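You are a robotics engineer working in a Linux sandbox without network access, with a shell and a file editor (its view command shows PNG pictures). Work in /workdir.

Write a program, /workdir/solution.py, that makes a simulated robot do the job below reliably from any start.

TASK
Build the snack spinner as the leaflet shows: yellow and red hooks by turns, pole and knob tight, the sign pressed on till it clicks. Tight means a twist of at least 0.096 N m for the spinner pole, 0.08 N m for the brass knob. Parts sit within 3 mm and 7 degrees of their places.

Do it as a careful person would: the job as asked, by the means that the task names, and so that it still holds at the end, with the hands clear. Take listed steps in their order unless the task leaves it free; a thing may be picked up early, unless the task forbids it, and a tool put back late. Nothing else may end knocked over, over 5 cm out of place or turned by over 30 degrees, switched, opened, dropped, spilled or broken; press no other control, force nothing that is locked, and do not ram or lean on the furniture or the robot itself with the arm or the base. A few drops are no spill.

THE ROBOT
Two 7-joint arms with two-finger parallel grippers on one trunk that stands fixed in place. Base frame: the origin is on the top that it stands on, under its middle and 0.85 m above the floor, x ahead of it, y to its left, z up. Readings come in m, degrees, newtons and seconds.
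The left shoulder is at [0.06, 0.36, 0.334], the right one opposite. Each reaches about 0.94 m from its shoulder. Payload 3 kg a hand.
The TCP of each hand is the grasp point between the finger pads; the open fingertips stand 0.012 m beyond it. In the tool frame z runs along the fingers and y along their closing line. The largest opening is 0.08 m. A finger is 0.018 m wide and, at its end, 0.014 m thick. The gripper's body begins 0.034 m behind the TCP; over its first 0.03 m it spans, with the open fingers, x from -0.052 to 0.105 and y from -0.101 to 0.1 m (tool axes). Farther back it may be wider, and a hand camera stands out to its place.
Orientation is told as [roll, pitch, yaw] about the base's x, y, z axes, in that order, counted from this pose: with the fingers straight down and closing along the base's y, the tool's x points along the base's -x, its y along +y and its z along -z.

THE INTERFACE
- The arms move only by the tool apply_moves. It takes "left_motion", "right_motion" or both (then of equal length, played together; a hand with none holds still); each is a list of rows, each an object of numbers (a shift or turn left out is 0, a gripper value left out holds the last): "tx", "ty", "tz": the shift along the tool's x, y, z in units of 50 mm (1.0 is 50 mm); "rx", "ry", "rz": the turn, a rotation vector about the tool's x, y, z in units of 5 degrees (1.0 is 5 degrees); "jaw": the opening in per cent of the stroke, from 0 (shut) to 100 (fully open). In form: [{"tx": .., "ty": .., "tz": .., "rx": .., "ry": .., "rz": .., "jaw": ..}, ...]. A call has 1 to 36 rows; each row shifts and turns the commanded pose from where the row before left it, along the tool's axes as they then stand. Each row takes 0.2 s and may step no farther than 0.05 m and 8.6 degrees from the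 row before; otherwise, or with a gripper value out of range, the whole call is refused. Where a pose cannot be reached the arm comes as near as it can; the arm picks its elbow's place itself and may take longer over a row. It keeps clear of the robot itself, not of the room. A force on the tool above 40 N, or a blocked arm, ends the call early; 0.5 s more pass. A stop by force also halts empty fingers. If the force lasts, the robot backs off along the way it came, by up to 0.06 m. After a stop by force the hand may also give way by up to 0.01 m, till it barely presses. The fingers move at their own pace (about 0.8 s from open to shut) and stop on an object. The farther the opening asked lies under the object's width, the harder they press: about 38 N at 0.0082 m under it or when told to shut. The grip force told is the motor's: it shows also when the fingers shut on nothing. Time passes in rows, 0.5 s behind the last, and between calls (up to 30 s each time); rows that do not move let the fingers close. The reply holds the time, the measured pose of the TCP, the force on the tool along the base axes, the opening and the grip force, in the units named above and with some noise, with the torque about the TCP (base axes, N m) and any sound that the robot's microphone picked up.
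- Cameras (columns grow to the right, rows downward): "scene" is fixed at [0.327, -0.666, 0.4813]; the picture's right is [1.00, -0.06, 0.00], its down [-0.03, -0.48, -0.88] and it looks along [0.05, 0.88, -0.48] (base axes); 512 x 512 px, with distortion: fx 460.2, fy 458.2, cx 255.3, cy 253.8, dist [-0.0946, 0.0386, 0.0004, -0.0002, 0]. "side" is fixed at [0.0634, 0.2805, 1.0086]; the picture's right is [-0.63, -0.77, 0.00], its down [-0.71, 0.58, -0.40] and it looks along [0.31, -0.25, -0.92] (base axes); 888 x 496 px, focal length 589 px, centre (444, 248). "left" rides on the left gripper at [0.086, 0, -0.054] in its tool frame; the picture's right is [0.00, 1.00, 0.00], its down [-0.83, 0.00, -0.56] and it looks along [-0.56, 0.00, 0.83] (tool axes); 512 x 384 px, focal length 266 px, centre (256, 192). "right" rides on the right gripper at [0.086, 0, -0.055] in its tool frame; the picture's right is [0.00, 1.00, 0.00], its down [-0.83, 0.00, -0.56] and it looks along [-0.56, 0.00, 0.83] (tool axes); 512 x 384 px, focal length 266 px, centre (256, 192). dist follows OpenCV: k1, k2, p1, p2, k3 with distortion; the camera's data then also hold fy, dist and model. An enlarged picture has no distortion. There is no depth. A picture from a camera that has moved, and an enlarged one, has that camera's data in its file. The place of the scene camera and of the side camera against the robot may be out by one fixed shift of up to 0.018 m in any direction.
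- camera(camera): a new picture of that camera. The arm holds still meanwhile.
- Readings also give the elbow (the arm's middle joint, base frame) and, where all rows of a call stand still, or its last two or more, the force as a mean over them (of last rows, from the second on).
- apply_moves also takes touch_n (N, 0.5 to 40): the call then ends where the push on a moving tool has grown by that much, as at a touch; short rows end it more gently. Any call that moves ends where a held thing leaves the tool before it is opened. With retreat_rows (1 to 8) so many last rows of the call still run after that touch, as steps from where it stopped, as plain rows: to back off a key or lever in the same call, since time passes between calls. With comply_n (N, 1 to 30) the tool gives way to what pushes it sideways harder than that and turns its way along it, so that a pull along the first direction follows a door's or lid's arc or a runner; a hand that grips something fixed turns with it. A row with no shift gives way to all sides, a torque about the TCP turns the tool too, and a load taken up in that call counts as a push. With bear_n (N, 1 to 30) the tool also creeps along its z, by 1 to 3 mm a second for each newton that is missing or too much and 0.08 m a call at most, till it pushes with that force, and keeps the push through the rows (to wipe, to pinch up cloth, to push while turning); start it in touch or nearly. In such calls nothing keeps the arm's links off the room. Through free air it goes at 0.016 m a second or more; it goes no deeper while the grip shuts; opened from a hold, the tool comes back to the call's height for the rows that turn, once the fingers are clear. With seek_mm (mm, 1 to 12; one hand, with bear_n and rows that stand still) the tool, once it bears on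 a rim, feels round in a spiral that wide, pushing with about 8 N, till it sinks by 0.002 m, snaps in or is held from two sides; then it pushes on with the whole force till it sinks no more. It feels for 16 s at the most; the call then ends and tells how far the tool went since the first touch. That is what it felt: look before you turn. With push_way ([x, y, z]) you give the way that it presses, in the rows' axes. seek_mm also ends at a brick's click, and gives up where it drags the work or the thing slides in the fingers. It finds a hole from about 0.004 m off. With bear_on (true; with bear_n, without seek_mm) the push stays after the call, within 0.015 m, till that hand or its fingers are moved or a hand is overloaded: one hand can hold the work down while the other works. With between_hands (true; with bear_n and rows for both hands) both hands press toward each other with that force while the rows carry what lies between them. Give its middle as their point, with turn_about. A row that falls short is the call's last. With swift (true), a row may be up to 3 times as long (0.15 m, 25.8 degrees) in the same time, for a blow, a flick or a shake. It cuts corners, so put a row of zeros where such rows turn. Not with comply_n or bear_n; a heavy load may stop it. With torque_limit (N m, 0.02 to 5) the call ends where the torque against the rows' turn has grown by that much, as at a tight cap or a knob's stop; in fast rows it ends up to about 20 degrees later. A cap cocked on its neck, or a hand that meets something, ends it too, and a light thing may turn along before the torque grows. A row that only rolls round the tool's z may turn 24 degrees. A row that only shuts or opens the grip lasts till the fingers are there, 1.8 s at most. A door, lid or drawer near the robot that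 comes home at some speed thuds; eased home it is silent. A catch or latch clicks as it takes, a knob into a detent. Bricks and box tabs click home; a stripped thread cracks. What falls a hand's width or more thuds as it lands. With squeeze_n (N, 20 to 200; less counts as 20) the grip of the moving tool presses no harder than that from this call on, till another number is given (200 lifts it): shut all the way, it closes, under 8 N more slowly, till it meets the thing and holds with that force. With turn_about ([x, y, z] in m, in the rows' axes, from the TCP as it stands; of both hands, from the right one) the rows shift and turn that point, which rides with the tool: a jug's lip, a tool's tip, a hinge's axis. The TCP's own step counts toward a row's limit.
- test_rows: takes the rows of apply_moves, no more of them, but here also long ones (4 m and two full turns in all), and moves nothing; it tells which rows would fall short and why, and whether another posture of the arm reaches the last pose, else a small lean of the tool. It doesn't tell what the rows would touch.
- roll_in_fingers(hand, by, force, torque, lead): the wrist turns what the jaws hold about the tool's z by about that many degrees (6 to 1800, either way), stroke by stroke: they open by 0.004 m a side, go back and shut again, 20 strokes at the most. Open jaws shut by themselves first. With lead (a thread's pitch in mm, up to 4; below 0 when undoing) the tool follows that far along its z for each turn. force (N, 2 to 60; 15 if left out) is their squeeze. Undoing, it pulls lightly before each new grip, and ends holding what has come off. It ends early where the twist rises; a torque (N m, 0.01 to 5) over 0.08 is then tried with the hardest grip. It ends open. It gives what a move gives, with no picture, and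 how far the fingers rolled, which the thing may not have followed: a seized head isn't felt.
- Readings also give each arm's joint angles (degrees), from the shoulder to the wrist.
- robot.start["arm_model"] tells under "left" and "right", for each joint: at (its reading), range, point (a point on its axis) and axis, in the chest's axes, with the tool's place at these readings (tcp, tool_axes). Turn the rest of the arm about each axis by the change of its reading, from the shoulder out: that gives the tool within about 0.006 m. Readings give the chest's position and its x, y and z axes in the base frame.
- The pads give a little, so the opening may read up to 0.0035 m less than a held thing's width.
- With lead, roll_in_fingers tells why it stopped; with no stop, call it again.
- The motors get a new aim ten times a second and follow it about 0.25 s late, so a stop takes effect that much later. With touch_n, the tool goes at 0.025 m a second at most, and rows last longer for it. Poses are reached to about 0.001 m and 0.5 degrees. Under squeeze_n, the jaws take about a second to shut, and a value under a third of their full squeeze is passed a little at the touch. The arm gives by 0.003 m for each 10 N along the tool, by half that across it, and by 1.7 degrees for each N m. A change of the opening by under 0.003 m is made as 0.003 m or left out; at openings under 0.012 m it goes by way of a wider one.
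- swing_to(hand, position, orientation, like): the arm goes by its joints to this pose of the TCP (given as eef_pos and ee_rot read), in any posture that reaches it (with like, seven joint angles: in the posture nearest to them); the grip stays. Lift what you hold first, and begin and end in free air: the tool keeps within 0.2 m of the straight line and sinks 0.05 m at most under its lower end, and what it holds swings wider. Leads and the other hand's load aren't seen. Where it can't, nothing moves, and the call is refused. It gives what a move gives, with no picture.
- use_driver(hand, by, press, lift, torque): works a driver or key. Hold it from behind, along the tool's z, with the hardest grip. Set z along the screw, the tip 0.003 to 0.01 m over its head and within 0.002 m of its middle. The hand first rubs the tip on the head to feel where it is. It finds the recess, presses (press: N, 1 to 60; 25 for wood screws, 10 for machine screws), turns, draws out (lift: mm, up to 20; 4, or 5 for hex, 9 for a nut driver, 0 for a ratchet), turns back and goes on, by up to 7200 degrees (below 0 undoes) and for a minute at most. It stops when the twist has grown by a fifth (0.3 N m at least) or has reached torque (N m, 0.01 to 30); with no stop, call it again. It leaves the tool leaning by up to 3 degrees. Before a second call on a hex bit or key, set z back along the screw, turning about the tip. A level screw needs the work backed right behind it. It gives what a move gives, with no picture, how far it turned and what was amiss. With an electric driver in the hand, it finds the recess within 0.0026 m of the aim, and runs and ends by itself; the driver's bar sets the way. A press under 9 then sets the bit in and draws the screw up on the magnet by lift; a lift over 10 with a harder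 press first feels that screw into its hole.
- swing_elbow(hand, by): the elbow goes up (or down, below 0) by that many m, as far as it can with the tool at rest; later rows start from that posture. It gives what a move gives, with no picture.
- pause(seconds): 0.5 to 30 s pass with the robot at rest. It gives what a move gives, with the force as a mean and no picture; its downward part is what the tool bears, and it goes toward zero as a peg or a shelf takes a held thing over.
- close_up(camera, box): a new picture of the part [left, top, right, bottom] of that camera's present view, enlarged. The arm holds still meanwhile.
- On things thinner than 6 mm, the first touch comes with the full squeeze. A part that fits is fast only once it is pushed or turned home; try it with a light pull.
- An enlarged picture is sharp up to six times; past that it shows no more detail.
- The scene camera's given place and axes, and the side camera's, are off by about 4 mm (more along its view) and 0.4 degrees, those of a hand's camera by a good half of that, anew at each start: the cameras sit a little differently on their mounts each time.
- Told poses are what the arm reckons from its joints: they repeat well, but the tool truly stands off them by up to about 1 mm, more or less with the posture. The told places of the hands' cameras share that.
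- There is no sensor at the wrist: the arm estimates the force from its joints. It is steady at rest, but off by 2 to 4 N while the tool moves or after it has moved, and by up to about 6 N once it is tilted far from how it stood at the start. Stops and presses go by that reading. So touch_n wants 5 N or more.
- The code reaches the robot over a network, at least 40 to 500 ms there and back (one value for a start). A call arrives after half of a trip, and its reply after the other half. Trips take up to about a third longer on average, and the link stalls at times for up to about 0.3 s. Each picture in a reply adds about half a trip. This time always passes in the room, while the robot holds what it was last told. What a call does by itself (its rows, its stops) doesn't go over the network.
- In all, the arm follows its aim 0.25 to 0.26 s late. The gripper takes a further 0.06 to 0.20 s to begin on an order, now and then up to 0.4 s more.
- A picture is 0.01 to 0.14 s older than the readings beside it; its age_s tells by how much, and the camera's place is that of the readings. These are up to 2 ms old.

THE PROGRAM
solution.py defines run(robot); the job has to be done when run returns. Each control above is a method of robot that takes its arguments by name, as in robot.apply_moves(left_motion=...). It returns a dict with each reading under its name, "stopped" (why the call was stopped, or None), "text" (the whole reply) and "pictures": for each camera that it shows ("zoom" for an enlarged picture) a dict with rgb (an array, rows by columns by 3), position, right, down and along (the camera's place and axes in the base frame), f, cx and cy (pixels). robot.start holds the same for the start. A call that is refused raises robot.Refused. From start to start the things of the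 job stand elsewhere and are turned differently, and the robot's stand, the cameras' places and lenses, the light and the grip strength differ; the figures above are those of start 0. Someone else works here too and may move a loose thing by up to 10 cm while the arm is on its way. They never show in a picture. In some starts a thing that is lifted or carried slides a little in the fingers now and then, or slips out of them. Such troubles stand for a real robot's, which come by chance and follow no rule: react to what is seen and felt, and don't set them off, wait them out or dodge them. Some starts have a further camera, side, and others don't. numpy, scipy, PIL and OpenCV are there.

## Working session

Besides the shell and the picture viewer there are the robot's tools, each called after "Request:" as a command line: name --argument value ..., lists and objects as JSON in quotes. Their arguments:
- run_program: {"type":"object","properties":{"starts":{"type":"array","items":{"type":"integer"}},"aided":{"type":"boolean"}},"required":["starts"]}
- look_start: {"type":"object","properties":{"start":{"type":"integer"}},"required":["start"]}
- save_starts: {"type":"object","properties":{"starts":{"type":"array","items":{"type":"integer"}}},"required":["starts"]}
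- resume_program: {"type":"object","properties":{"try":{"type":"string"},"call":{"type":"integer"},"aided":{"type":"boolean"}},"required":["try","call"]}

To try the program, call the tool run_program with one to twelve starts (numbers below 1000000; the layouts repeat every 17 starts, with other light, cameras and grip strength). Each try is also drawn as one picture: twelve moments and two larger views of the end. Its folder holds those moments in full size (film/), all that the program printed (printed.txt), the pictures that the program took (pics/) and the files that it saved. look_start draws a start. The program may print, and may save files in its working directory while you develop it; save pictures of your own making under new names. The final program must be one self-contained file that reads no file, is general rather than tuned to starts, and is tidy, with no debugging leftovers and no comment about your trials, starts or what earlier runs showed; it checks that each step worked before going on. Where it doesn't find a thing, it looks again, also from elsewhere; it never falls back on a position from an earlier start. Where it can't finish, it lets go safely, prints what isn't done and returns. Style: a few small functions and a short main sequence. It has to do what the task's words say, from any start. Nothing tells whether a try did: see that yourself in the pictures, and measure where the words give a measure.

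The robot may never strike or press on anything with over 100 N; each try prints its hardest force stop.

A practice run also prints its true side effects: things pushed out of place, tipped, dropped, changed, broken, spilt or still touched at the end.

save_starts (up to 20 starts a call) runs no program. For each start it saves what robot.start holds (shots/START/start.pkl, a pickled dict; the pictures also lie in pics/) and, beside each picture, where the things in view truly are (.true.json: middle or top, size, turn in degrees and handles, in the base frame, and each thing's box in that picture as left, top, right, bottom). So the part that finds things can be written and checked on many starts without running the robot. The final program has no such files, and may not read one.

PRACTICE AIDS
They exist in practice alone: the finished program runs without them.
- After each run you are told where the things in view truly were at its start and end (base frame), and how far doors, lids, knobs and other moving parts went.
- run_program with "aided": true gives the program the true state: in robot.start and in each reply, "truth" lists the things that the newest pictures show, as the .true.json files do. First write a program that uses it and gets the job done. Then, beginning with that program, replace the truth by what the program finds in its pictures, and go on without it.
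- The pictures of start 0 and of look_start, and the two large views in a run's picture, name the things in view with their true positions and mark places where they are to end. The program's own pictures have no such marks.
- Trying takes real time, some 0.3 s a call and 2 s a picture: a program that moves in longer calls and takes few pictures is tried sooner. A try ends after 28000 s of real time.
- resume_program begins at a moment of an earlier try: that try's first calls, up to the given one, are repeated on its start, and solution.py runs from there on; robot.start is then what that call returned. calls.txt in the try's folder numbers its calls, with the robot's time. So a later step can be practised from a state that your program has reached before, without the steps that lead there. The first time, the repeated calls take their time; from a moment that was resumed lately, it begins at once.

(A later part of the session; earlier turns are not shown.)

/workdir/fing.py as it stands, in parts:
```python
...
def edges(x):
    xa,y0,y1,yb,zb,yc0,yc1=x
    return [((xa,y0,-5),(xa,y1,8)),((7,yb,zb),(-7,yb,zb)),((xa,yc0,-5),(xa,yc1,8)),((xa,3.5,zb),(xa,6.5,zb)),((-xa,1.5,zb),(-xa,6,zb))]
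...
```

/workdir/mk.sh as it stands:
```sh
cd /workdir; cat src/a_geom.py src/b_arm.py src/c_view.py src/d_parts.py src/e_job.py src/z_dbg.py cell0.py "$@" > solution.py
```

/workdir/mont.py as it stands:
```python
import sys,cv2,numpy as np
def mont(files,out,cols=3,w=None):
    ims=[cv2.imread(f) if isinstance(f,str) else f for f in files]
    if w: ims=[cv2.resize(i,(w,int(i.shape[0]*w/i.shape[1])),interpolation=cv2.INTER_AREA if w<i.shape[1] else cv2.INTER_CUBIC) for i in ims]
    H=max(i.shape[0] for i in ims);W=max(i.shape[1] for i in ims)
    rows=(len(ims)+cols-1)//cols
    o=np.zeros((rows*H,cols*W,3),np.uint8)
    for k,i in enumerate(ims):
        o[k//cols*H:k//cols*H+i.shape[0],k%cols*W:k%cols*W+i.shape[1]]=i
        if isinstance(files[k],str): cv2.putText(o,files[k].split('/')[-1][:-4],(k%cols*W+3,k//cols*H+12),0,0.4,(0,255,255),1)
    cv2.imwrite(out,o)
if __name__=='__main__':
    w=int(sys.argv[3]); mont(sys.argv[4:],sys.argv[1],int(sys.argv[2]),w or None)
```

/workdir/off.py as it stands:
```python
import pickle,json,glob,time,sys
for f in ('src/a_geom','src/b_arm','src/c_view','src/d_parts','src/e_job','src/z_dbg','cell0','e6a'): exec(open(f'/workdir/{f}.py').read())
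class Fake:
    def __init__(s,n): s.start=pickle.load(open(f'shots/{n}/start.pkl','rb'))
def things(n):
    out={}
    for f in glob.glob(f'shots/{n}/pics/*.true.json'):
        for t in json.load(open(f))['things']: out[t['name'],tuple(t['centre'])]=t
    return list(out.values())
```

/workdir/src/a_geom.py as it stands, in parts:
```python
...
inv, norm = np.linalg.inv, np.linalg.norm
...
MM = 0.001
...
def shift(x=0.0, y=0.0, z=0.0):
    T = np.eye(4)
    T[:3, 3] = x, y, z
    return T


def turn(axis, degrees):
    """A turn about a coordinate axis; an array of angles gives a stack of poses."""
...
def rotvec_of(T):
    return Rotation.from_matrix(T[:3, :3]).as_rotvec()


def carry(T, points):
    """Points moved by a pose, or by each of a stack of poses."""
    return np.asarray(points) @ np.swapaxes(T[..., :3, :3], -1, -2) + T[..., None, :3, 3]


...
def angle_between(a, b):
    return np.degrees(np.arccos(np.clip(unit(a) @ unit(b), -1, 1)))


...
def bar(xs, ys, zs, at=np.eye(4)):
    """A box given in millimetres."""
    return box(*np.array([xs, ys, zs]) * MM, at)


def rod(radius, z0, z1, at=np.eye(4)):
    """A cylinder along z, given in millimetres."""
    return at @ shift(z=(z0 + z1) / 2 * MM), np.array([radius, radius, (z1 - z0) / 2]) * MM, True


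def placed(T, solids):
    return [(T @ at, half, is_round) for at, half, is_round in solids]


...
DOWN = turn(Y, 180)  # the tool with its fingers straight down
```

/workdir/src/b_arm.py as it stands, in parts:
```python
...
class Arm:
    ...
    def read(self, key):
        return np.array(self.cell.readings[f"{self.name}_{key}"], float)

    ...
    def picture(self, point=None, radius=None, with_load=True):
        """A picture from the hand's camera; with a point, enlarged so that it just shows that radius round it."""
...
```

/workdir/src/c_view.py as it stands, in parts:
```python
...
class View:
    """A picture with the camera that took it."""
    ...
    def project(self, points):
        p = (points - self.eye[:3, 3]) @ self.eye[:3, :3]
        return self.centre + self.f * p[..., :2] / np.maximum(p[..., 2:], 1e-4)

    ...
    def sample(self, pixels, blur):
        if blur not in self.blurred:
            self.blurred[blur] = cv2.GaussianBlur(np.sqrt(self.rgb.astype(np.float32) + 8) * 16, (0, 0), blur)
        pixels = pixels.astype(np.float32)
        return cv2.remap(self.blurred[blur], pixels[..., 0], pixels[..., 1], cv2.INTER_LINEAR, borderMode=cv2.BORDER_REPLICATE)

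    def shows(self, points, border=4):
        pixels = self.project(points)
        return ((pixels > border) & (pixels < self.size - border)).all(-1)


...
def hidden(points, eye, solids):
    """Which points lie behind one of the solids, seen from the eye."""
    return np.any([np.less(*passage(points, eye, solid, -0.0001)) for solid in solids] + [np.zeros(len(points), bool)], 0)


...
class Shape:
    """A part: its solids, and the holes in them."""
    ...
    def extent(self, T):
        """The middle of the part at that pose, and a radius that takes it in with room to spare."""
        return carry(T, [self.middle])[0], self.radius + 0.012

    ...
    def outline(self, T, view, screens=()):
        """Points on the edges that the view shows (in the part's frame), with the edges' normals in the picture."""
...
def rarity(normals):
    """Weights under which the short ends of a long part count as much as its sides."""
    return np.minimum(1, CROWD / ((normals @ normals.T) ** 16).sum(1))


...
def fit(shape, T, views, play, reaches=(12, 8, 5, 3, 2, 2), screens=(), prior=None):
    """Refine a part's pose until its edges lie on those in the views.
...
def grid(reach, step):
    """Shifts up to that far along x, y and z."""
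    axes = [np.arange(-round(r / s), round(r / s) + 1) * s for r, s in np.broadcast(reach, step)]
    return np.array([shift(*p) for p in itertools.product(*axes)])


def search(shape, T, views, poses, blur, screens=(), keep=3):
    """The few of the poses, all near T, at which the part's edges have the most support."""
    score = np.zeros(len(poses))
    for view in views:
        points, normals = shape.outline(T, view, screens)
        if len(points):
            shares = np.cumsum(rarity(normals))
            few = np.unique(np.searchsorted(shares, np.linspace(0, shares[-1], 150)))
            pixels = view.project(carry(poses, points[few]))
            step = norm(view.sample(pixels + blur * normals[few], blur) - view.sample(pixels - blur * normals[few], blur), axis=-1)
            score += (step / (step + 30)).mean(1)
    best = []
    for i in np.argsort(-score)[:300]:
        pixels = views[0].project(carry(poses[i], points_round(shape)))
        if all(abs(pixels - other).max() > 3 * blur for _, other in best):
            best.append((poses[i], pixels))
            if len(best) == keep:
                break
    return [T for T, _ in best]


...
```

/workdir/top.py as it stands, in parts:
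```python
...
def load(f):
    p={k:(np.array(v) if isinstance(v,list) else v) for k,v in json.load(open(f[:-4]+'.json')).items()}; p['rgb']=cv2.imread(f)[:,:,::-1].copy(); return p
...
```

View /workdir/pics/sv.png

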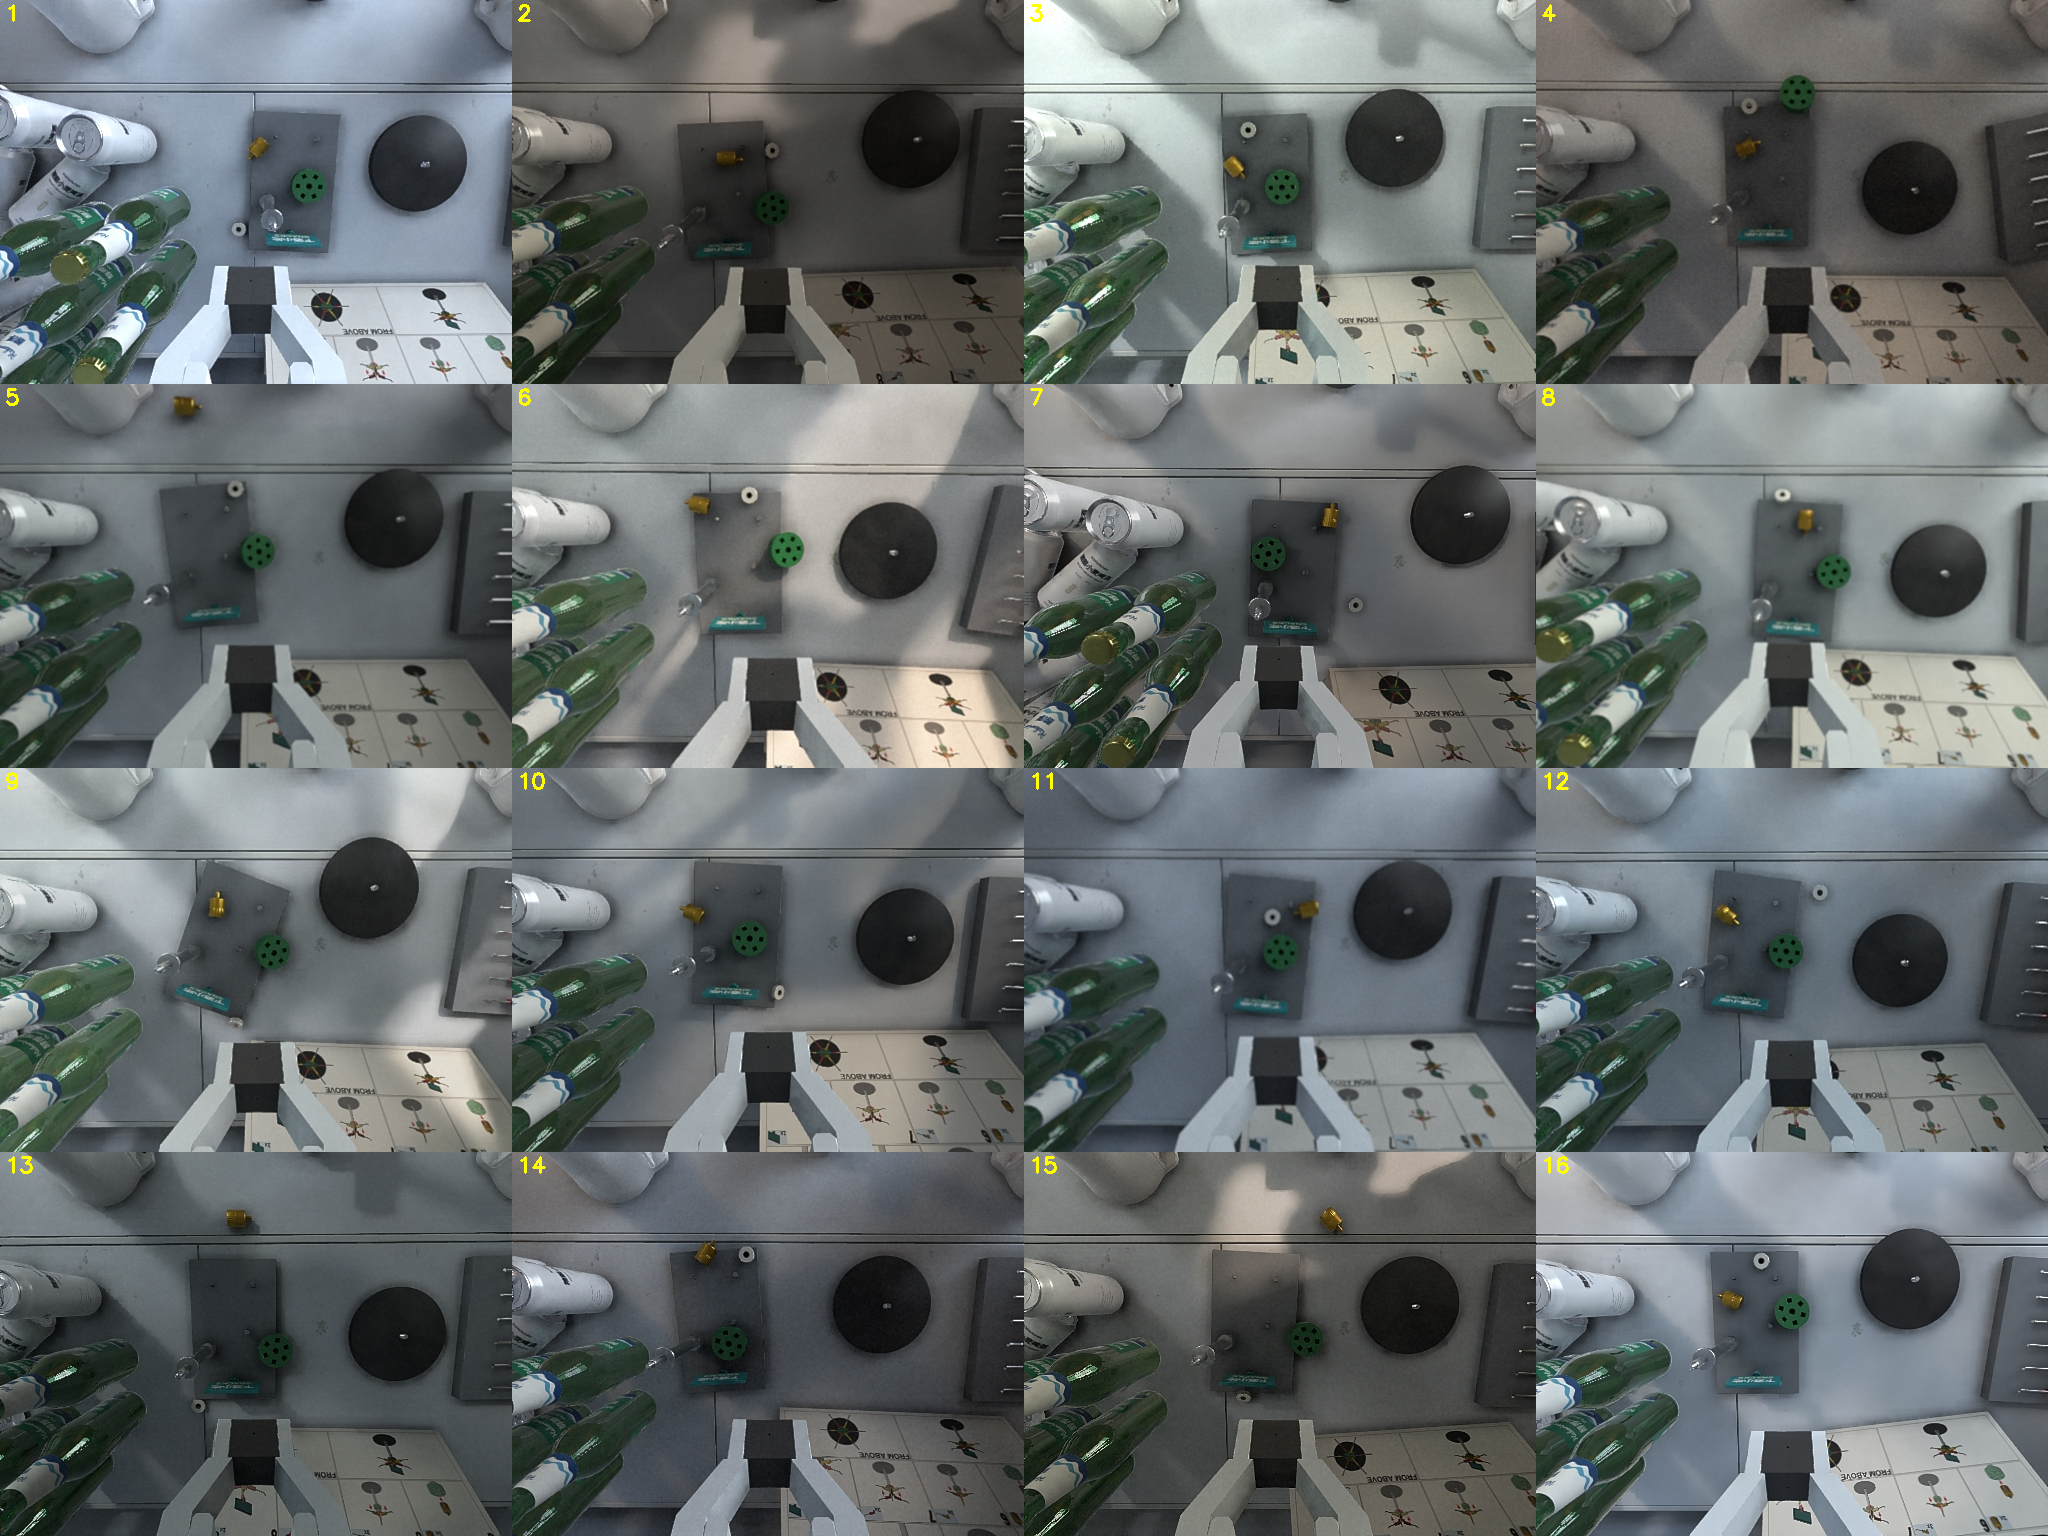

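```bash
cd /workdir && rm -f runs/04[12]_start*/survey.pkl && cat > t.py <<'E'
exec(open('off.py').read())
import collections
def hsv(rgb):
    rgb=cv2.GaussianBlur(rgb.astype(np.float32),(0,0),1)+4
    rgb/=np.median(rgb/rgb.mean(-1,keepdims=True),(0,1))
    return cv2.cvtColor(rgb,cv2.COLOR_RGB2HSV)
S=collections.defaultdict(list)
for n in range(17):
    out,truth=pickle.load(open(f'surveys/{n}.pkl','rb'))
    for o in out:
        v=View(o['whole'],o['eye'],o['screens']); H=hsv(v.rgb)
        for t in truth:
            if 'centre' not in t or 'size' not in t: continue
            p=np.array(t['centre'])
            if t['name'].endswith(' hook'): p=carry(shift(*p[:2],0.03)@turn(Z,t['yaw']),[(-0.03,0,0)])[0]
            if t['name']=='beer bottle': p[2]=0.02
            if t['name']=='spinner hub': p=p+(0.012,0,0.011)
            if v.shows(p) and not hidden(p[None],v.eye[:3,3],v.screens)[0]:
                u=v.project(p).round().astype(int); S[t['name']].append(H[u[1],u[0]])
        S['median'].append(np.percentile(H.reshape(-1,3),70,axis=0))
for k,a in S.items():
    a=np.array(a); h=(a[:,0]+40)%360-40
    print(k,len(a),'hue',np.percentile(h,[0,5,50,95,100]).round(),'sat',np.percentile(a[:,1],[0,5,50,95,100]).round(2),'val',np.percentile(a[:,2],[0,50,100]).round())
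E
python3 t.py
```

```text
spinner foot 51 hue [-27. -18.  25. 275. 293.] sat [0.   0.01 0.03 0.08 0.13] val [ 43. 104. 213.]
bearing ring 43 hue [ 29.  30.  46. 181. 234.] sat [0.01 0.03 0.09 0.19 0.21] val [ 14.  50. 200.]
spinner hub 49 hue [121. 131. 135. 138. 140.] sat [0.28 0.44 0.48 0.54 0.56] val [ 39.  72. 124.]
spinner pole 34 hue [ 27. 107. 177. 206. 319.] sat [0.   0.01 0.05 0.1  0.12] val [ 38.  69. 135.]
brass knob 39 hue [40. 40. 41. 43. 43.] sat [0.7  0.72 0.76 0.79 0.81] val [ 67. 106. 200.]
snack sign 40 hue [109. 141. 160. 175. 178.] sat [0.07 0.08 0.15 0.23 0.25] val [ 64. 120. 209.]
beer bottle 32 hue [ 95. 100. 116. 125. 125.] sat [0.11 0.18 0.23 0.33 0.36] val [ 37.  70. 119.]
median 51 hue [210. 211. 218. 222. 223.] sat [0.05 0.05 0.07 0.09 0.1 ] val [ 79. 132. 204.]
yellow hook 102 hue [41. 42. 45. 47. 47.] sat [0.65 0.68 0.73 0.79 0.8 ] val [ 62. 146. 247.]
red hook 102 hue [-1. -0.  1.  2.  3.] sat [0.57 0.65 0.7  0.75 0.78] val [ 47.  98. 189.]
hook board 39 hue [-33. -28. 190. 266. 273.] sat [0.01 0.01 0.03 0.07 0.09] val [ 36.  64. 124.]
crown cap 12 hue [60. 60. 61. 63. 63.] sat [0.38 0.39 0.4  0.42 0.42] val [ 65.  91. 108.]
pole board 11 hue [131. 131. 136. 235. 246.] sat [0.01 0.02 0.45 0.52 0.53] val [41. 57. 75.]
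spinner leaflet 14 hue [29. 29. 33. 61. 64.] sat [0.02 0.03 0.11 0.17 0.17] val [ 69. 137. 214.]
```

```bash
cd /workdir && cp -r src old/src_040 && python3 - <<'E'
s=open('src/c_view.py').read()
a=s.index('def search(')
s=s[:a]+'''def support(shape, T, views, poses, blur, screens=()):
    """For each of the poses, all near T, how much contrast there is along the part's edges."""
    score = np.zeros(len(poses))
    for view in views:
        points, normals = shape.outline(T, view, screens)
        if len(points):
            shares = np.cumsum(rarity(normals))
            few = np.unique(np.searchsorted(shares, np.linspace(0, shares[-1], 120)))
            pixels = view.project(carry(poses, points[few]))
            step = norm(view.sample(pixels + blur * normals[few], blur) - view.sample(pixels - blur * normals[few], blur), axis=-1)
            score += (step / (step + 20)).sum(1) / (len(few) + 5)
    return score


def likeliest(poses, scores, count, marks, apart):
    """The best few of the poses, such that some of the marks lie that far apart between any two."""
    poses, best = poses[np.argsort(-scores)[:3000]], []
    while len(poses) and len(best) < count:
        best.append(poses[0])
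        poses = poses[norm(carry(poses, marks) - carry(poses[0], marks), axis=-1).max(1) > apart]
    return best


def best_fit(shape, guesses, views, moves, play, screens=()):
    """The pose that fits best, and its quality; moves(guess) gives the poses round a guess to start from."""
    def merit(found):
        away = inv(guesses[0]) @ found[0]
        return found[1] - 0.03 * np.log1p((np.r_[away[:3, 3], np.degrees(rotvec_of(away))] / play) ** 2).sum() * (len(guesses) == 1)

    poses = [moves(T) for T in guesses]
    scores = [support(shape, T, views, near, 4, screens) for T, near in zip(guesses, poses)]
    pixel = norm(views[0].eye[:3, 3] - guesses[0][:3, 3]) / views[0].f
    starts = likeliest(np.concatenate(poses), np.concatenate(scores), 6, [shape.low, shape.high], 12 * pixel)
    return max((fit(shape, T, views, play, (8, 5, 3, 2, 2), screens) for T in guesses[:1] + starts), key=merit)
'''
s=s.replace('''    def shows(self''','''    def coloured(self, hues, saturation=0.3):
        """The pixels with a hue in that range, once the colour cast is taken out."""
        rgb = cv2.GaussianBlur(self.rgb.astype(np.float32), (0, 0), 1) + 4
        hsv = cv2.cvtColor(rgb / np.median(rgb / rgb.mean(-1, keepdims=True), (0, 1)), cv2.COLOR_RGB2HSV)
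        return ((hsv[..., 0] - hues[0]) % 360 < hues[1] - hues[0]) & (hsv[..., 1] > saturation)

    def shows(self''')
open('src/c_view.py','w').write(s)
E
cat > src/d_parts.py <<'E'


# ---------------------------------------------------------------- the parts

FOOT = Shape([rod(85, 0, 16), rod(4, 22, 33.8), rod(3, 33.8, 36)])
POLE = Shape([rod(12.6, 0, 22.5), rod(8, 22.5, 145), rod(13.9, 145, 150), rod(5, 150, 182), rod(3, 182, 191.5)])
RING = Shape([rod(13, 0.6, 7.4), rod(12.4, 0, 8)], [rod(5.5, 0, 8)])
HUB = Shape([rod(29, 0, 22)], [rod(5.45, 0, 22)] + [bar((15, 23), (-4, 4), (22, 22), turn(Z, a)) for a in range(0, 360, 60)])
KNOB = Shape([rod(13, 14, 29.2), rod(12.8, 0, 14), rod(3.27, 29.2, 41)])
HOOK = Shape([bar((-3.7, 46), (-3.9, 3.9), (0, 15.8)), bar((-3.8, 3.8), (-3.8, 3.8), (-12.6, 0)), bar((-2.6, 2.6), (-2.6, 2.6), (-15, -14.5)),
              rod(1.5, 46, 94, shift(z=0.008) @ turn(Y, 90)), rod(1.5, 0, 14.1, shift(0.094, 0, 0.008) @ turn(Y, 45))])
SIGN = Shape([bar((-44, 44), (-2.4, 2.4), (14.5, 64)), rod(7.2, 0, 14.5)])
PEGS = [(30, -45), (90, 0), (0, 25), (-80, 35), (-80, -35)]
PART_BOARD = Shape([bar((-125, 125), (-75, 75), (0, 10))] + [rod(3.5, 10, 21, shift(x * MM, y * MM)) for x, y in PEGS])
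HOOK_BOARD = Shape([bar((-125, 125), (-85, 85), (0, 21))])
LEAFLET = Shape([bar((0, 0), (-210, 210), (0, 328), turn(Y, 36))])

RED, YELLOW, GREEN, TEAL = (-12, 12), (30, 55), (120, 155), (160, 195)
ALL_ROUND = np.arange(0, 360, 15)


def lying(level, yaws=(0,), tilt=0, axis=Y):
    """Ways to lie on the table: tilted about an axis, turned by the yaws, with the main solid's middle that many mm up."""
    return [shift(z=level * MM) @ turn(Z, yaw) @ turn(axis, tilt) for yaw in yaws]


def grips(height, tilts, x=0.0):
    """Tool poses from above with the fingertips that many mm over the part's base, each with its cost."""
    return [(shift(x * MM, 0, height * MM + 0.008 * np.cos(a) + 0.009 * abs(np.sin(a))) @ DOWN @ turn(Y, tilt) @ shift(z=-0.004), abs(tilt) / 40)
            for tilt, a in zip(tilts, np.radians(tilts))]


class Part:
    """A thing on the table. Its frame has z up as it sits on the spinner, and its origin at its base."""

    def __init__(self, name, shape, rests, hues=None, width=0.0, holds=(), spins=(0,), depth=0.0):
        self.name, self.shape, self.hues = name, shape, hues
        self.mark = shape.solids[0][0][:3, 3]  # the middle of its main solid
        self.rests = [T @ shift(*-self.mark) for T in rests]  # the ways it may lie
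        self.width, self.holds = width * MM, holds  # where the fingers take it
        self.spins = turn(Z, spins)  # the turns that leave it the same to the fingers
        self.depth = depth * MM  # how far it goes down from its first touch to its seat
        tilt = np.degrees(0.003 / shape.radius)
        self.play = np.array([0.005, 0.005, 0.005, tilt, tilt, tilt] if holds else [0.005, 0.005, 0.0005, 0.02, 0.02, tilt])
        self.base, self.place = None, None  # what it sits on, if it moves with that, and its pose there

    @property
    def pose(self):
        return self.place if self.base is None else self.base.pose @ self.place

    @pose.setter
    def pose(self, T):
        self.place = T if self.base is None else inv(self.base.pose) @ T

    @property
    def solids(self):
        return [] if self.pose is None else placed(self.pose, self.shape.solids)


def make_parts():
    fine, coarse = range(0, 360, 4), range(0, 360, 45)
    hook_holds = [(shift(0.017) @ turn(Z, side) @ hold, cost) for side in (0, 180) for hold, cost in grips(2.5, [0, 15, -15, 30, -30])]
    knob_holds = [(shift(z=0.016) @ DOWN @ turn(Y, tilt) @ shift(z=-0.006), abs(abs(tilt) - 60) / 60) for tilt in (0, 45, 60, 75, 90, -45, -60, -75, -90)]
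    return dict(
        leaflet=Part("leaflet", LEAFLET, lying(132.7, range(-21, 22, 3))),
        board=Part("part board", PART_BOARD, lying(5, fine)),
        foot=Part("spinner foot", FOOT, lying(8)),
        pole=Part("spinner pole", POLE, lying(19), None, 10, grips(153, [0]), ALL_ROUND, 9.5),
        ring=Part("bearing ring", RING, lying(9) + lying(10, coarse, 30), None, 26, grips(1.5, [0, 15, -15, 30, 45]), ALL_ROUND, 42),
        hub=Part("hub", HUB, [T @ turn(Z, a) for T in lying(19) + lying(19, coarse, 17) for a in (0, 15, 30, 45)], GREEN, 58, grips(4, [0, 15, -15, 30]), ALL_ROUND, 34),
        knob=Part("brass knob", KNOB, lying(19, ALL_ROUND, 90) + lying(26), YELLOW, 26, knob_holds, ALL_ROUND, 4),
        sign=Part("sign", SIGN, lying(47, range(0, 180, 6)), TEAL, 5, grips(42, [0, 15, -15]), [0, 180], 11),
        hooks=[Part(f"{colour} hook", HOOK, lying(29, fine), hues, 7.8, hook_holds, [0], 15)
               for colour, hues in (("yellow", YELLOW), ("red", RED)) for _ in range(3)])
E
cat > src/d2_find.py <<'E'


# ---------------------------------------------------------------- finding things

def scan(part, view, screens):
    """The few likeliest poses of the part on the table, judged from a whole picture."""
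    step = max(0.0025, part.shape.radius / 30)
    spots = np.stack(np.meshgrid(np.arange(0.05, 0.66, step), np.arange(-0.45, 0.65, step), [0.025]), -1).reshape(-1, 3)
    spots = spots[view.shows(spots, 10)]
    spots = spots[~hidden(spots, view.eye[:3, 3], view.screens + screens)] * [1, 1, 0]
    tint = view.coloured(part.hues) if part.hues else None
    poses, scores = [np.zeros((0, 4, 4))], [[]]
    for rest in part.rests:
        likely = spots
        if part.hues:
            columns, rows = np.clip(view.project(spots + carry(rest, [part.mark])), 0, view.size - 1).round().astype(int).T
            likely = spots[tint[rows, columns]]
        tiles = np.floor(likely / (40 * step)) @ (1, 100, 0)
        for tile in np.unique(tiles):
            near = rest + np.pad(likely[tiles == tile, :, None], ((0, 0), (0, 1), (3, 0)))
            poses.append(near)
            scores.append(support(part.shape, near.mean(0), [view], near, 1 + 100 * step))
    global DBG; DBG = np.concatenate(poses), np.concatenate(scores)
    return likeliest(np.concatenate(poses), np.concatenate(scores), 4, [part.mark], min(0.03, part.shape.radius))


def recognise(part, guess, view, screens):
    """Try all the ways that the part may lie near the guess; give the best pose and its quality."""
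    spot = shift(*carry(guess, [part.mark])[0, :2])
    step = 4 * norm(view.eye[:3, 3] - spot[:3, 3]) / view.f
    moves = grid((5 * step, 5 * step, 0), step)
    return best_fit(part.shape, [guess] + [spot @ rest for rest in part.rests], [view], lambda T: moves @ T, part.play, screens)
E
cat > off.py <<'E'
import pickle,json,glob,time,sys
for f in ('src/a_geom','src/b_arm','src/c_view','src/d_parts','src/d2_find','src/e_job','src/z_dbg'): exec(open(f'/workdir/{f}.py').read())
class Fake:
    def __init__(s,n): s.start=pickle.load(open(f'shots/{n}/start.pkl','rb'))
def zoom(o,point,radius):
    whole=View(o['whole'],o['eye'],o['screens']); n=o['big']['f']/whole.f
    k=np.clip(whole.f*radius/carry(inv(whole.eye),[point])[0,2]/192,1/6,1); half=whole.size/2*k
    c=np.clip(whole.project(point)-half,0,whole.size-2*half)
    M=np.array([[n*k,0,n*c[0]+0.5*n*k-0.5],[0,n*k,n*c[1]+0.5*n*k-0.5]])
    rgb=cv2.warpAffine(o['big']['rgb'],M,(512,384),flags=cv2.INTER_LINEAR|cv2.WARP_INVERSE_MAP)
    return View(dict(rgb=rgb,f=whole.f/k,cx=(256-c[0])/k,cy=(192-c[1])/k),o['eye'],o['screens'])
NAMES={'leaflet':'spinner leaflet','hub':'spinner hub','sign':'snack sign','part board':'pole board'}
def error(part,T,truth):
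    ts=[t for t in truth if t['name']==NAMES.get(part.name,part.name)]
    if part.name=='part board':
        s=[t for t in truth if t['name']=='snack sign'][0]; ts=[dict(centre=(shift(*s['centre'][:2],0.0105)@turn(Z,s['yaw']+90)@shift(-0.09))[:3,3])]
    m=part.shape.middle if part.name!='leaflet' else part.mark
    return min((carry(T,[m])[0]-t['centre'] for t in ts),key=norm)*1000 if ts else np.ones(3)*999
E
cat > t.py <<'E'
exec(open('off.py').read())
key,k=sys.argv[1],int(sys.argv[2])
for n in [int(a) for a in sys.argv[3:]] or range(17):
    out,truth=pickle.load(open(f'surveys/{n}.pkl','rb')); o=out[k]
    P=make_parts(); part=P[key] if key in P else P['hooks'][int(key)]
    t0=time.time(); v=View(o['whole'],o['eye'],o['screens'])
    gs=scan(part,v,[]); t1=time.time(); s=''
    for g in gs:
        z=zoom(o,*part.shape.extent(g)); T,q=recognise(part,g,z,[])
        e=error(part,T,truth); sc=DBG[1][np.abs(DBG[0]-g).sum((1,2)).argmin()]
        s+=' | %.2f q%.2f '%(sc,q)+(str(e.round(0).astype(int).tolist())+' t%.0f'%angle_between(T[:3,2],np.eye(3)[2]) if norm(e)<25 else '-')
    print(n,'%.1f %.1f'%(t1-t0,time.time()-t1),s,flush=True)
E
export OMP_NUM_THREADS=1; (python3 t.py ring 0 > /tmp/a.txt; python3 t.py hub 0 >> /tmp/a.txt) & (python3 t.py pole 0 > /tmp/b.txt; python3 t.py foot 0 >> /tmp/b.txt); wait; cat /tmp/a.txt /tmp/b.txt
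```

```text
0 4.6 1.2  | 0.62 q0.26 - | 0.61 q0.26 - | 0.60 q0.37 - | 0.59 q0.68 [1, 1, 4] t2
1 4.0 1.3  | 0.65 q0.71 [-2, 0, 3] t1 | 0.61 q0.41 - | 0.59 q0.34 - | 0.58 q0.32 -
2 4.2 1.4  | 0.63 q0.77 [0, -1, 2] t26 | 0.56 q0.28 - | 0.55 q0.36 - | 0.53 q0.29 -
3 3.8 1.3  | 0.72 q0.66 [-1, 0, -1] t10 | 0.61 q0.37 - | 0.60 q0.40 - | 0.59 q0.31 -
4 4.0 1.3  | 0.61 q0.62 [-2, -1, -5] t12 | 0.55 q0.38 - | 0.54 q0.37 - | 0.52 q0.37 -
5 3.9 1.3  | 0.64 q0.62 [-3, 0, -3] t14 | 0.58 q0.33 - | 0.56 q0.41 - | 0.55 q0.27 -
6 3.9 1.3  | 0.71 q0.62 [-3, 0, -3] t12 | 0.61 q0.29 - | 0.60 q0.36 - | 0.57 q0.37 -
7 4.1 1.4  | 0.61 q0.31 - | 0.56 q0.73 [0, -1, 4] t1 | 0.55 q0.33 - | 0.55 q0.39 -
8 3.8 1.2  | 0.63 q0.71 [0, 2, 1] t33 | 0.62 q0.25 - | 0.59 q0.34 - | 0.57 q0.28 -
9 3.8 1.3  | 0.61 q0.42 - | 0.60 q0.33 - | 0.56 q0.33 - | 0.55 q0.29 -
10 3.9 1.3  | 0.63 q0.79 [1, 1, 0] t42 | 0.57 q0.27 - | 0.57 q0.34 - | 0.54 q0.32 -
11 3.8 1.2  | 0.68 q0.58 [-1, -1, -2] t7 | 0.61 q0.36 - | 0.61 q0.28 - | 0.59 q0.31 -
12 3.9 1.2  | 0.60 q0.44 - | 0.57 q0.73 [0, 1, 2] t11 | 0.56 q0.30 - | 0.56 q0.38 -
13 3.8 0.8  | 0.62 q0.74 [-2, 2, 3] t1 | 0.59 q0.00 - | 0.56 q0.00 - | 0.55 q0.35 -
14 3.7 1.2  | 0.70 q0.74 [-3, 1, -6] t14 | 0.53 q0.43 - | 0.53 q0.32 - | 0.52 q0.44 -
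15 3.7 1.2  | 0.57 q0.37 - | 0.56 q0.84 [-1, 2, 1] t34 | 0.54 q0.41 - | 0.54 q0.38 -
16 3.7 1.3  | 0.72 q0.72 [-2, 0, -6] t13 | 0.59 q0.38 - | 0.58 q0.40 - | 0.57 q0.32 -
0 1.2 3.4  | 0.51 q0.82 [0, -1, 0] t17 | 0.43 q0.23 - | 0.39 q0.22 - | 0.38 q0.21 -
1 1.6 3.8  | 0.52 q0.83 [-1, 0, 0] t0 | 0.52 q0.31 - | 0.51 q0.28 - | 0.45 q0.32 -
2 1.3 2.9  | 0.45 q0.82 [0, 0, 1] t18 | 0.29 q0.16 - | 0.29 q0.15 -
3 1.0 2.5  | 0.48 q0.83 [0, -1, 2] t0 | 0.43 q0.26 - | 0.37 q0.25 -
4 1.3 3.3  | 0.55 q0.74 [-1, 0, 0] t13 | 0.36 q0.26 - | 0.36 q0.25 - | 0.33 q0.29 -
5 1.1 2.3  | 0.54 q0.77 [-1, 0, 0] t18 | 0.34 q0.14 [8, -19, 0] t1
6 0.8 2.3  | 0.62 q0.83 [-1, -1, -2] t19 | 0.41 q0.20 -
7 1.8 3.8  | 0.50 q0.30 - | 0.48 q0.91 [1, 0, 1] t0 | 0.46 q0.27 - | 0.45 q0.36 -
8 1.3 3.7  | 0.57 q0.75 [0, 1, 0] t1 | 0.43 q0.26 - | 0.41 q0.28 - | 0.38 q0.25 -
9 0.9 1.8  | 0.49 q0.43 - | 0.49 q0.83 [-1, -1, 0] t19
10 0.8 1.1  | 0.47 q0.87 [1, 0, 0] t1
11 1.0 2.8  | 0.46 q0.66 [1, -2, -1] t9 | 0.32 q0.20 - | 0.32 q0.18 -
12 1.1 3.3  | 0.55 q0.88 [0, 0, 0] t0 | 0.39 q0.22 - | 0.36 q0.21 - | 0.36 q0.25 -
13 1.3 3.6  | 0.44 q0.86 [-1, 1, 1] t0 | 0.41 q0.22 - | 0.36 q0.22 - | 0.36 q0.24 -
14 1.3 4.0  | 0.47 q0.90 [-1, 2, -1] t0 | 0.36 q0.30 - | 0.36 q0.23 - | 0.36 q0.22 -
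15 1.3 3.8  | 0.47 q0.83 [-1, 2, 1] t13 | 0.37 q0.31 - | 0.37 q0.30 - | 0.35 q0.24 -
16 1.4 4.2  | 0.59 q0.91 [-1, 1, 0] t1 | 0.41 q0.28 - | 0.38 q0.28 - | 0.38 q0.14 [16, -12, -2] t17
0 0.7 1.0  | 0.53 q0.32 - | 0.48 q0.35 - | 0.46 q0.38 - | 0.45 q0.35 -
1 0.5 0.8  | 0.52 q0.45 - | 0.48 q0.32 - | 0.48 q0.33 - | 0.47 q0.29 -
2 0.5 0.7  | 0.49 q0.37 - | 0.44 q0.31 - | 0.43 q0.28 - | 0.41 q0.37 -
3 0.6 0.8  | 0.56 q0.59 - | 0.51 q0.34 - | 0.49 q0.41 - | 0.46 q0.43 -
4 0.6 0.9  | 0.47 q0.40 - | 0.42 q0.33 - | 0.41 q0.28 - | 0.40 q0.42 -
5 0.5 0.8  | 0.47 q0.43 - | 0.45 q0.36 - | 0.42 q0.41 - | 0.41 q0.37 -
6 0.5 1.0  | 0.48 q0.35 - | 0.46 q0.28 - | 0.46 q0.31 - | 0.45 q0.43 -
7 0.6 0.9  | 0.51 q0.34 - | 0.49 q0.30 - | 0.48 q0.33 - | 0.46 q0.37 -
8 0.6 1.0  | 0.49 q0.35 - | 0.46 q0.32 - | 0.46 q0.30 - | 0.45 q0.31 -
9 0.6 0.9  | 0.50 q0.39 - | 0.43 q0.35 - | 0.42 q0.26 - | 0.42 q0.31 -
10 0.6 1.0  | 0.48 q0.39 - | 0.47 q0.33 - | 0.44 q0.32 - | 0.42 q0.29 -
11 0.6 0.8  | 0.57 q0.46 - | 0.53 q0.32 - | 0.44 q0.27 - | 0.41 q0.33 -
12 0.6 0.7  | 0.45 q0.33 - | 0.45 q0.63 - | 0.44 q0.33 - | 0.44 q0.36 -
13 0.5 0.7  | 0.47 q0.16 - | 0.44 q0.36 - | 0.42 q0.29 - | 0.42 q0.33 -
14 0.5 0.9  | 0.44 q0.34 - | 0.43 q0.33 - | 0.40 q0.34 - | 0.40 q0.94 -
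15 0.5 0.9  | 0.43 q0.26 - | 0.43 q0.39 - | 0.42 q0.44 - | 0.40 q0.41 -
16 0.5 0.7  | 0.57 q0.28 - | 0.49 q0.31 - | 0.45 q0.35 - | 0.45 q0.45 -
0 1.0 1.8  | 0.68 q0.50 [0, -1, 0] t0 | 0.42 q0.27 - | 0.40 q0.24 - | 0.37 q0.24 -
1 0.8 1.6  | 0.67 q0.53 [-1, 0, 0] t0 | 0.46 q0.31 - | 0.45 q0.30 - | 0.44 q0.29 -
2 0.8 1.8  | 0.59 q0.49 [0, 0, 0] t0 | 0.35 q0.21 - | 0.35 q0.26 - | 0.34 q0.29 -
3 0.7 1.4  | 0.70 q0.55 [2, -4, 0] t0 | 0.44 q0.37 - | 0.42 q0.18 - | 0.42 q0.29 -
4 0.8 1.2  | 0.64 q0.53 [0, -4, 0] t0 | 0.39 q0.10 - | 0.36 q0.20 - | 0.35 q0.21 -
5 0.8 1.2  | 0.62 q0.47 [-1, 0, 0] t0 | 0.41 q0.33 - | 0.38 q0.18 - | 0.37 q0.16 -
6 0.8 1.7  | 0.70 q0.54 [0, 0, 0] t0 | 0.36 q0.25 - | 0.36 q0.24 - | 0.35 q0.19 -
7 0.8 1.5  | 0.64 q0.54 [1, 1, 0] t0 | 0.44 q0.29 - | 0.43 q0.29 - | 0.42 q0.31 -
8 0.8 1.3  | 0.67 q0.54 [1, 2, 0] t0 | 0.44 q0.26 - | 0.42 q0.38 - | 0.41 q0.27 -
9 0.9 1.6  | 0.69 q0.54 [2, -4, 0] t0 | 0.40 q0.25 - | 0.36 q0.22 - | 0.36 q0.28 -
10 0.8 1.1  | 0.67 q0.50 [2, 1, 0] t0 | 0.40 q0.21 - | 0.40 q0.22 - | 0.39 q0.23 -
11 0.7 1.3  | 0.62 q0.52 [0, 0, 0] t0 | 0.39 q0.20 - | 0.39 q0.22 - | 0.37 q0.21 -
12 0.8 1.6  | 0.67 q0.54 [0, -4, 0] t0 | 0.39 q0.25 - | 0.37 q0.20 - | 0.36 q0.25 -
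13 0.7 1.5  | 0.66 q0.54 [-2, 2, 0] t0 | 0.40 q0.32 - | 0.38 q0.24 - | 0.36 q0.26 -
14 0.8 1.4  | 0.66 q0.51 [0, -3, 0] t0 | 0.38 q0.38 - | 0.36 q0.26 - | 0.35 q0.29 -
15 0.7 1.7  | 0.66 q0.52 [-1, 2, 0] t0 | 0.38 q0.26 - | 0.37 q0.27 - | 0.36 q0.30 -
16 0.7 1.7  | 0.70 q0.53 [1, -2, 0] t0 | 0.39 q0.30 - | 0.38 q0.30 - | 0.38 q0.27 -
```

```bash
cd /workdir && cat > t2.py <<'E'
exec(open('off.py').read())
from mont import mont
ims=[]
for n,k in ((3,0),(3,1),(9,0),(6,1),(16,2),(1,2)):
    out,truth=pickle.load(open(f'surveys/{n}.pkl','rb')); o=out[k]
    t=[t for t in truth if t['name']=='spinner foot'][0]; T=shift(*t['centre'][:2],0)
    v=zoom(o,*FOOT.extent(T)); im=(255*(v.rgb[:,:,::-1]/255.)**0.5).astype(np.uint8).copy()
    p,_=FOOT.outline(T,v)
    for u in v.project(carry(T,p))[::3]: cv2.circle(im,tuple(int(x*16) for x in u),10,(255,0,255),-1,cv2.LINE_AA,4)
    ims.append(im)
mont(ims,'pics/sv.png',3,660)
E
python3 t2.py
```

```text
(no output)
```

View /workdir/pics/sv.png

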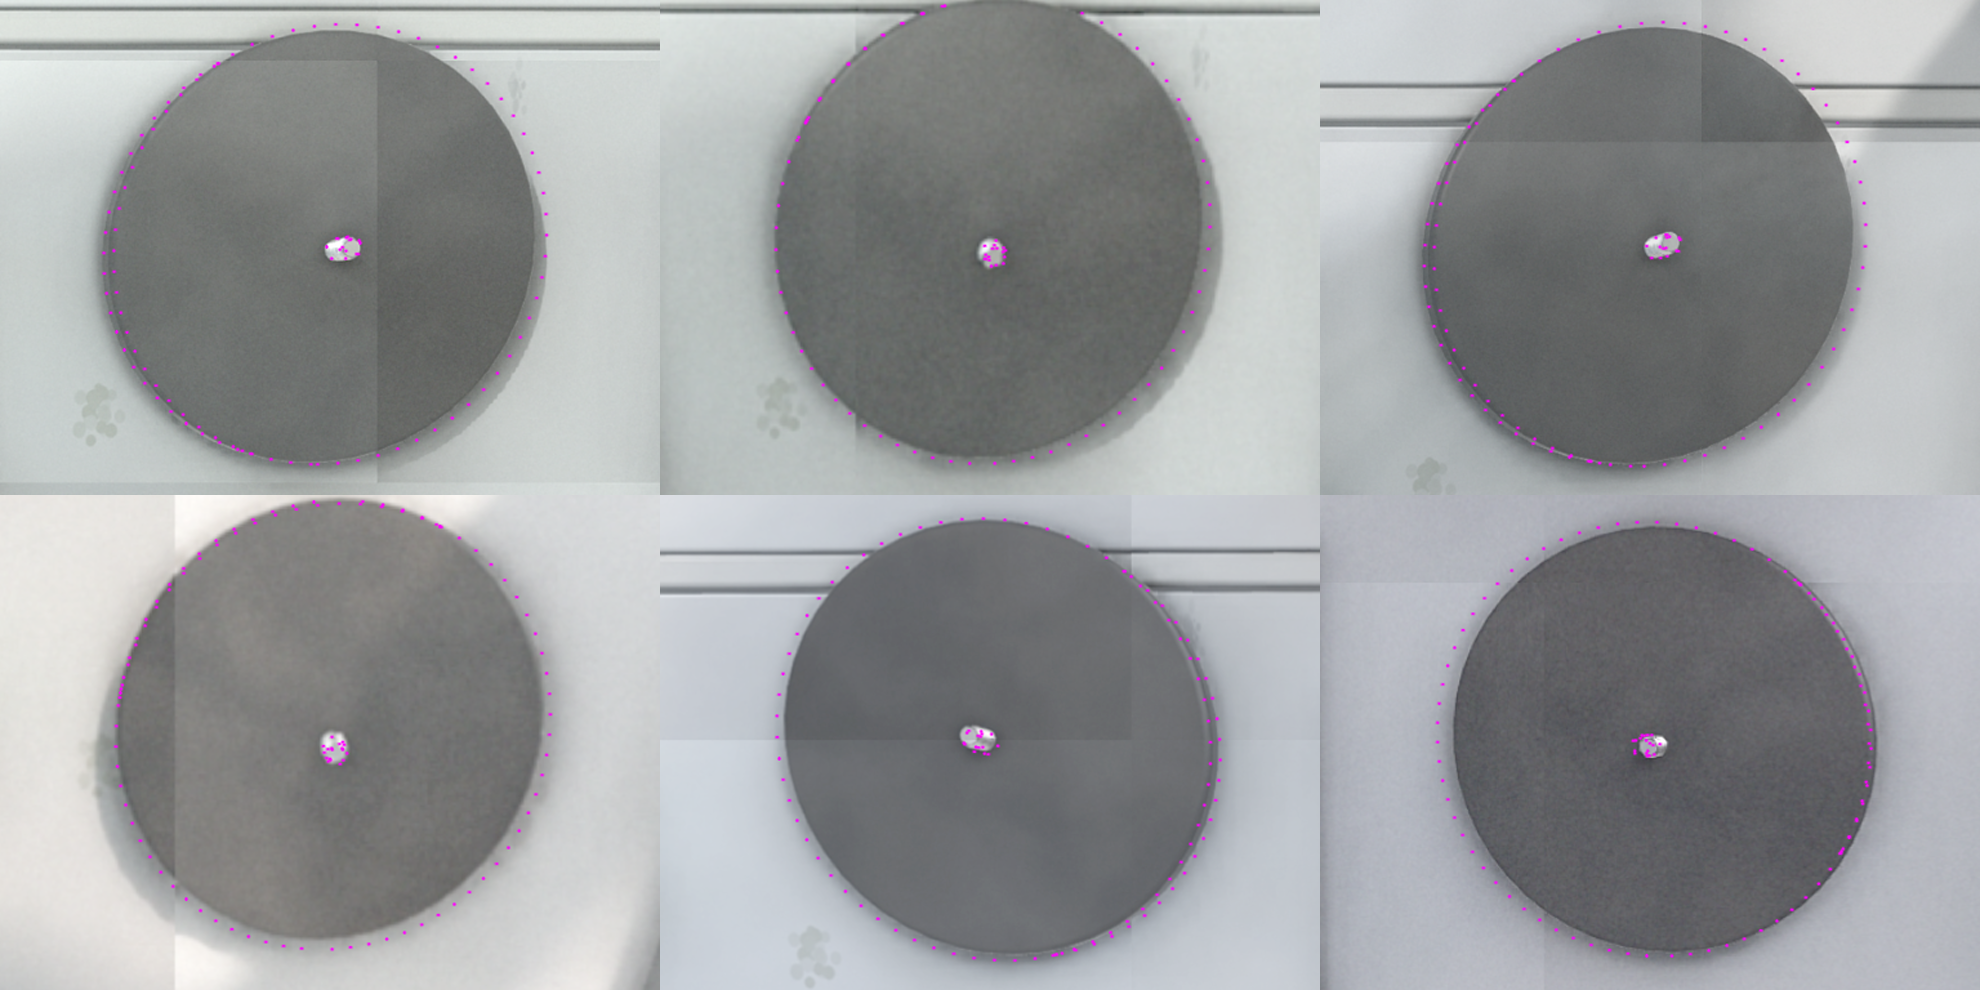

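```bash
cd /workdir && cat > t2.py <<'E'
exec(open('off.py').read())
V=[]
for n in (0,1,3,6,9,12,14,16):
    out,truth=pickle.load(open(f'surveys/{n}.pkl','rb'))
    t=[t for t in truth if t['name']=='spinner foot'][0]; T=shift(*t['centre'][:2],0)
    V+=[(T,zoom(o,*FOOT.extent(T))) for o in out]
for R in (84,84.5,85):
  for h in (4,6,7,8,10,12):
    sh=Shape([rod(R,0,h),rod(4,22,33.8),rod(3,33.8,36)])
    r=[fit(sh,T,[v],(0.005,0.005,0.0001,.01,.01,.01)) for T,v in V]
    e=np.array([(a[0]-b[0])[:2,3] for a,b in zip(r,V)])*1000
    print(R,h,np.mean([q for _,q in r]).round(3),e.mean(0).round(1),e.std(0).round(1))
E
OMP_NUM_THREADS=1 python3 t2.py
```

```text
84 4 0.484 [-0.5 -0.1] [1.1 1. ]
84 6 0.509 [-0.6 -0.2] [1.2 1.1]
84 7 0.524 [-0.6 -0.4] [1.2 1.2]
84 8 0.554 [-0.6 -0.4] [1.2 1.3]
84 10 0.671 [-0.6 -0.2] [1.2 1.2]
84 12 0.743 [-0.8 -0.2] [1.2 1.4]
84.5 4 0.53 [-0.6  0.1] [1.1 1.1]
84.5 6 0.585 [-0.5 -0. ] [1.1 1.2]
84.5 7 0.653 [-0.6 -0.2] [1.3 1.3]
84.5 8 0.705 [-0.6 -0.3] [1.3 1.2]
84.5 10 0.768 [-0.7 -0.1] [1.2 1.2]
84.5 12 0.663 [-0.8 -0.2] [1.2 1.2]
85 4 0.624 [-0.4  0.1] [1.1 1.4]
85 6 0.708 [-0.4  0.2] [1.2 1.4]
85 7 0.744 [-0.6 -0. ] [1.3 1.4]
85 8 0.744 [-0.6  0. ] [1.3 1.2]
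85 10 0.642 [-0.6  0. ] [1.2 1. ]
85 12 0.508 [-0.5 -0.1] [1.2 1.3]
```

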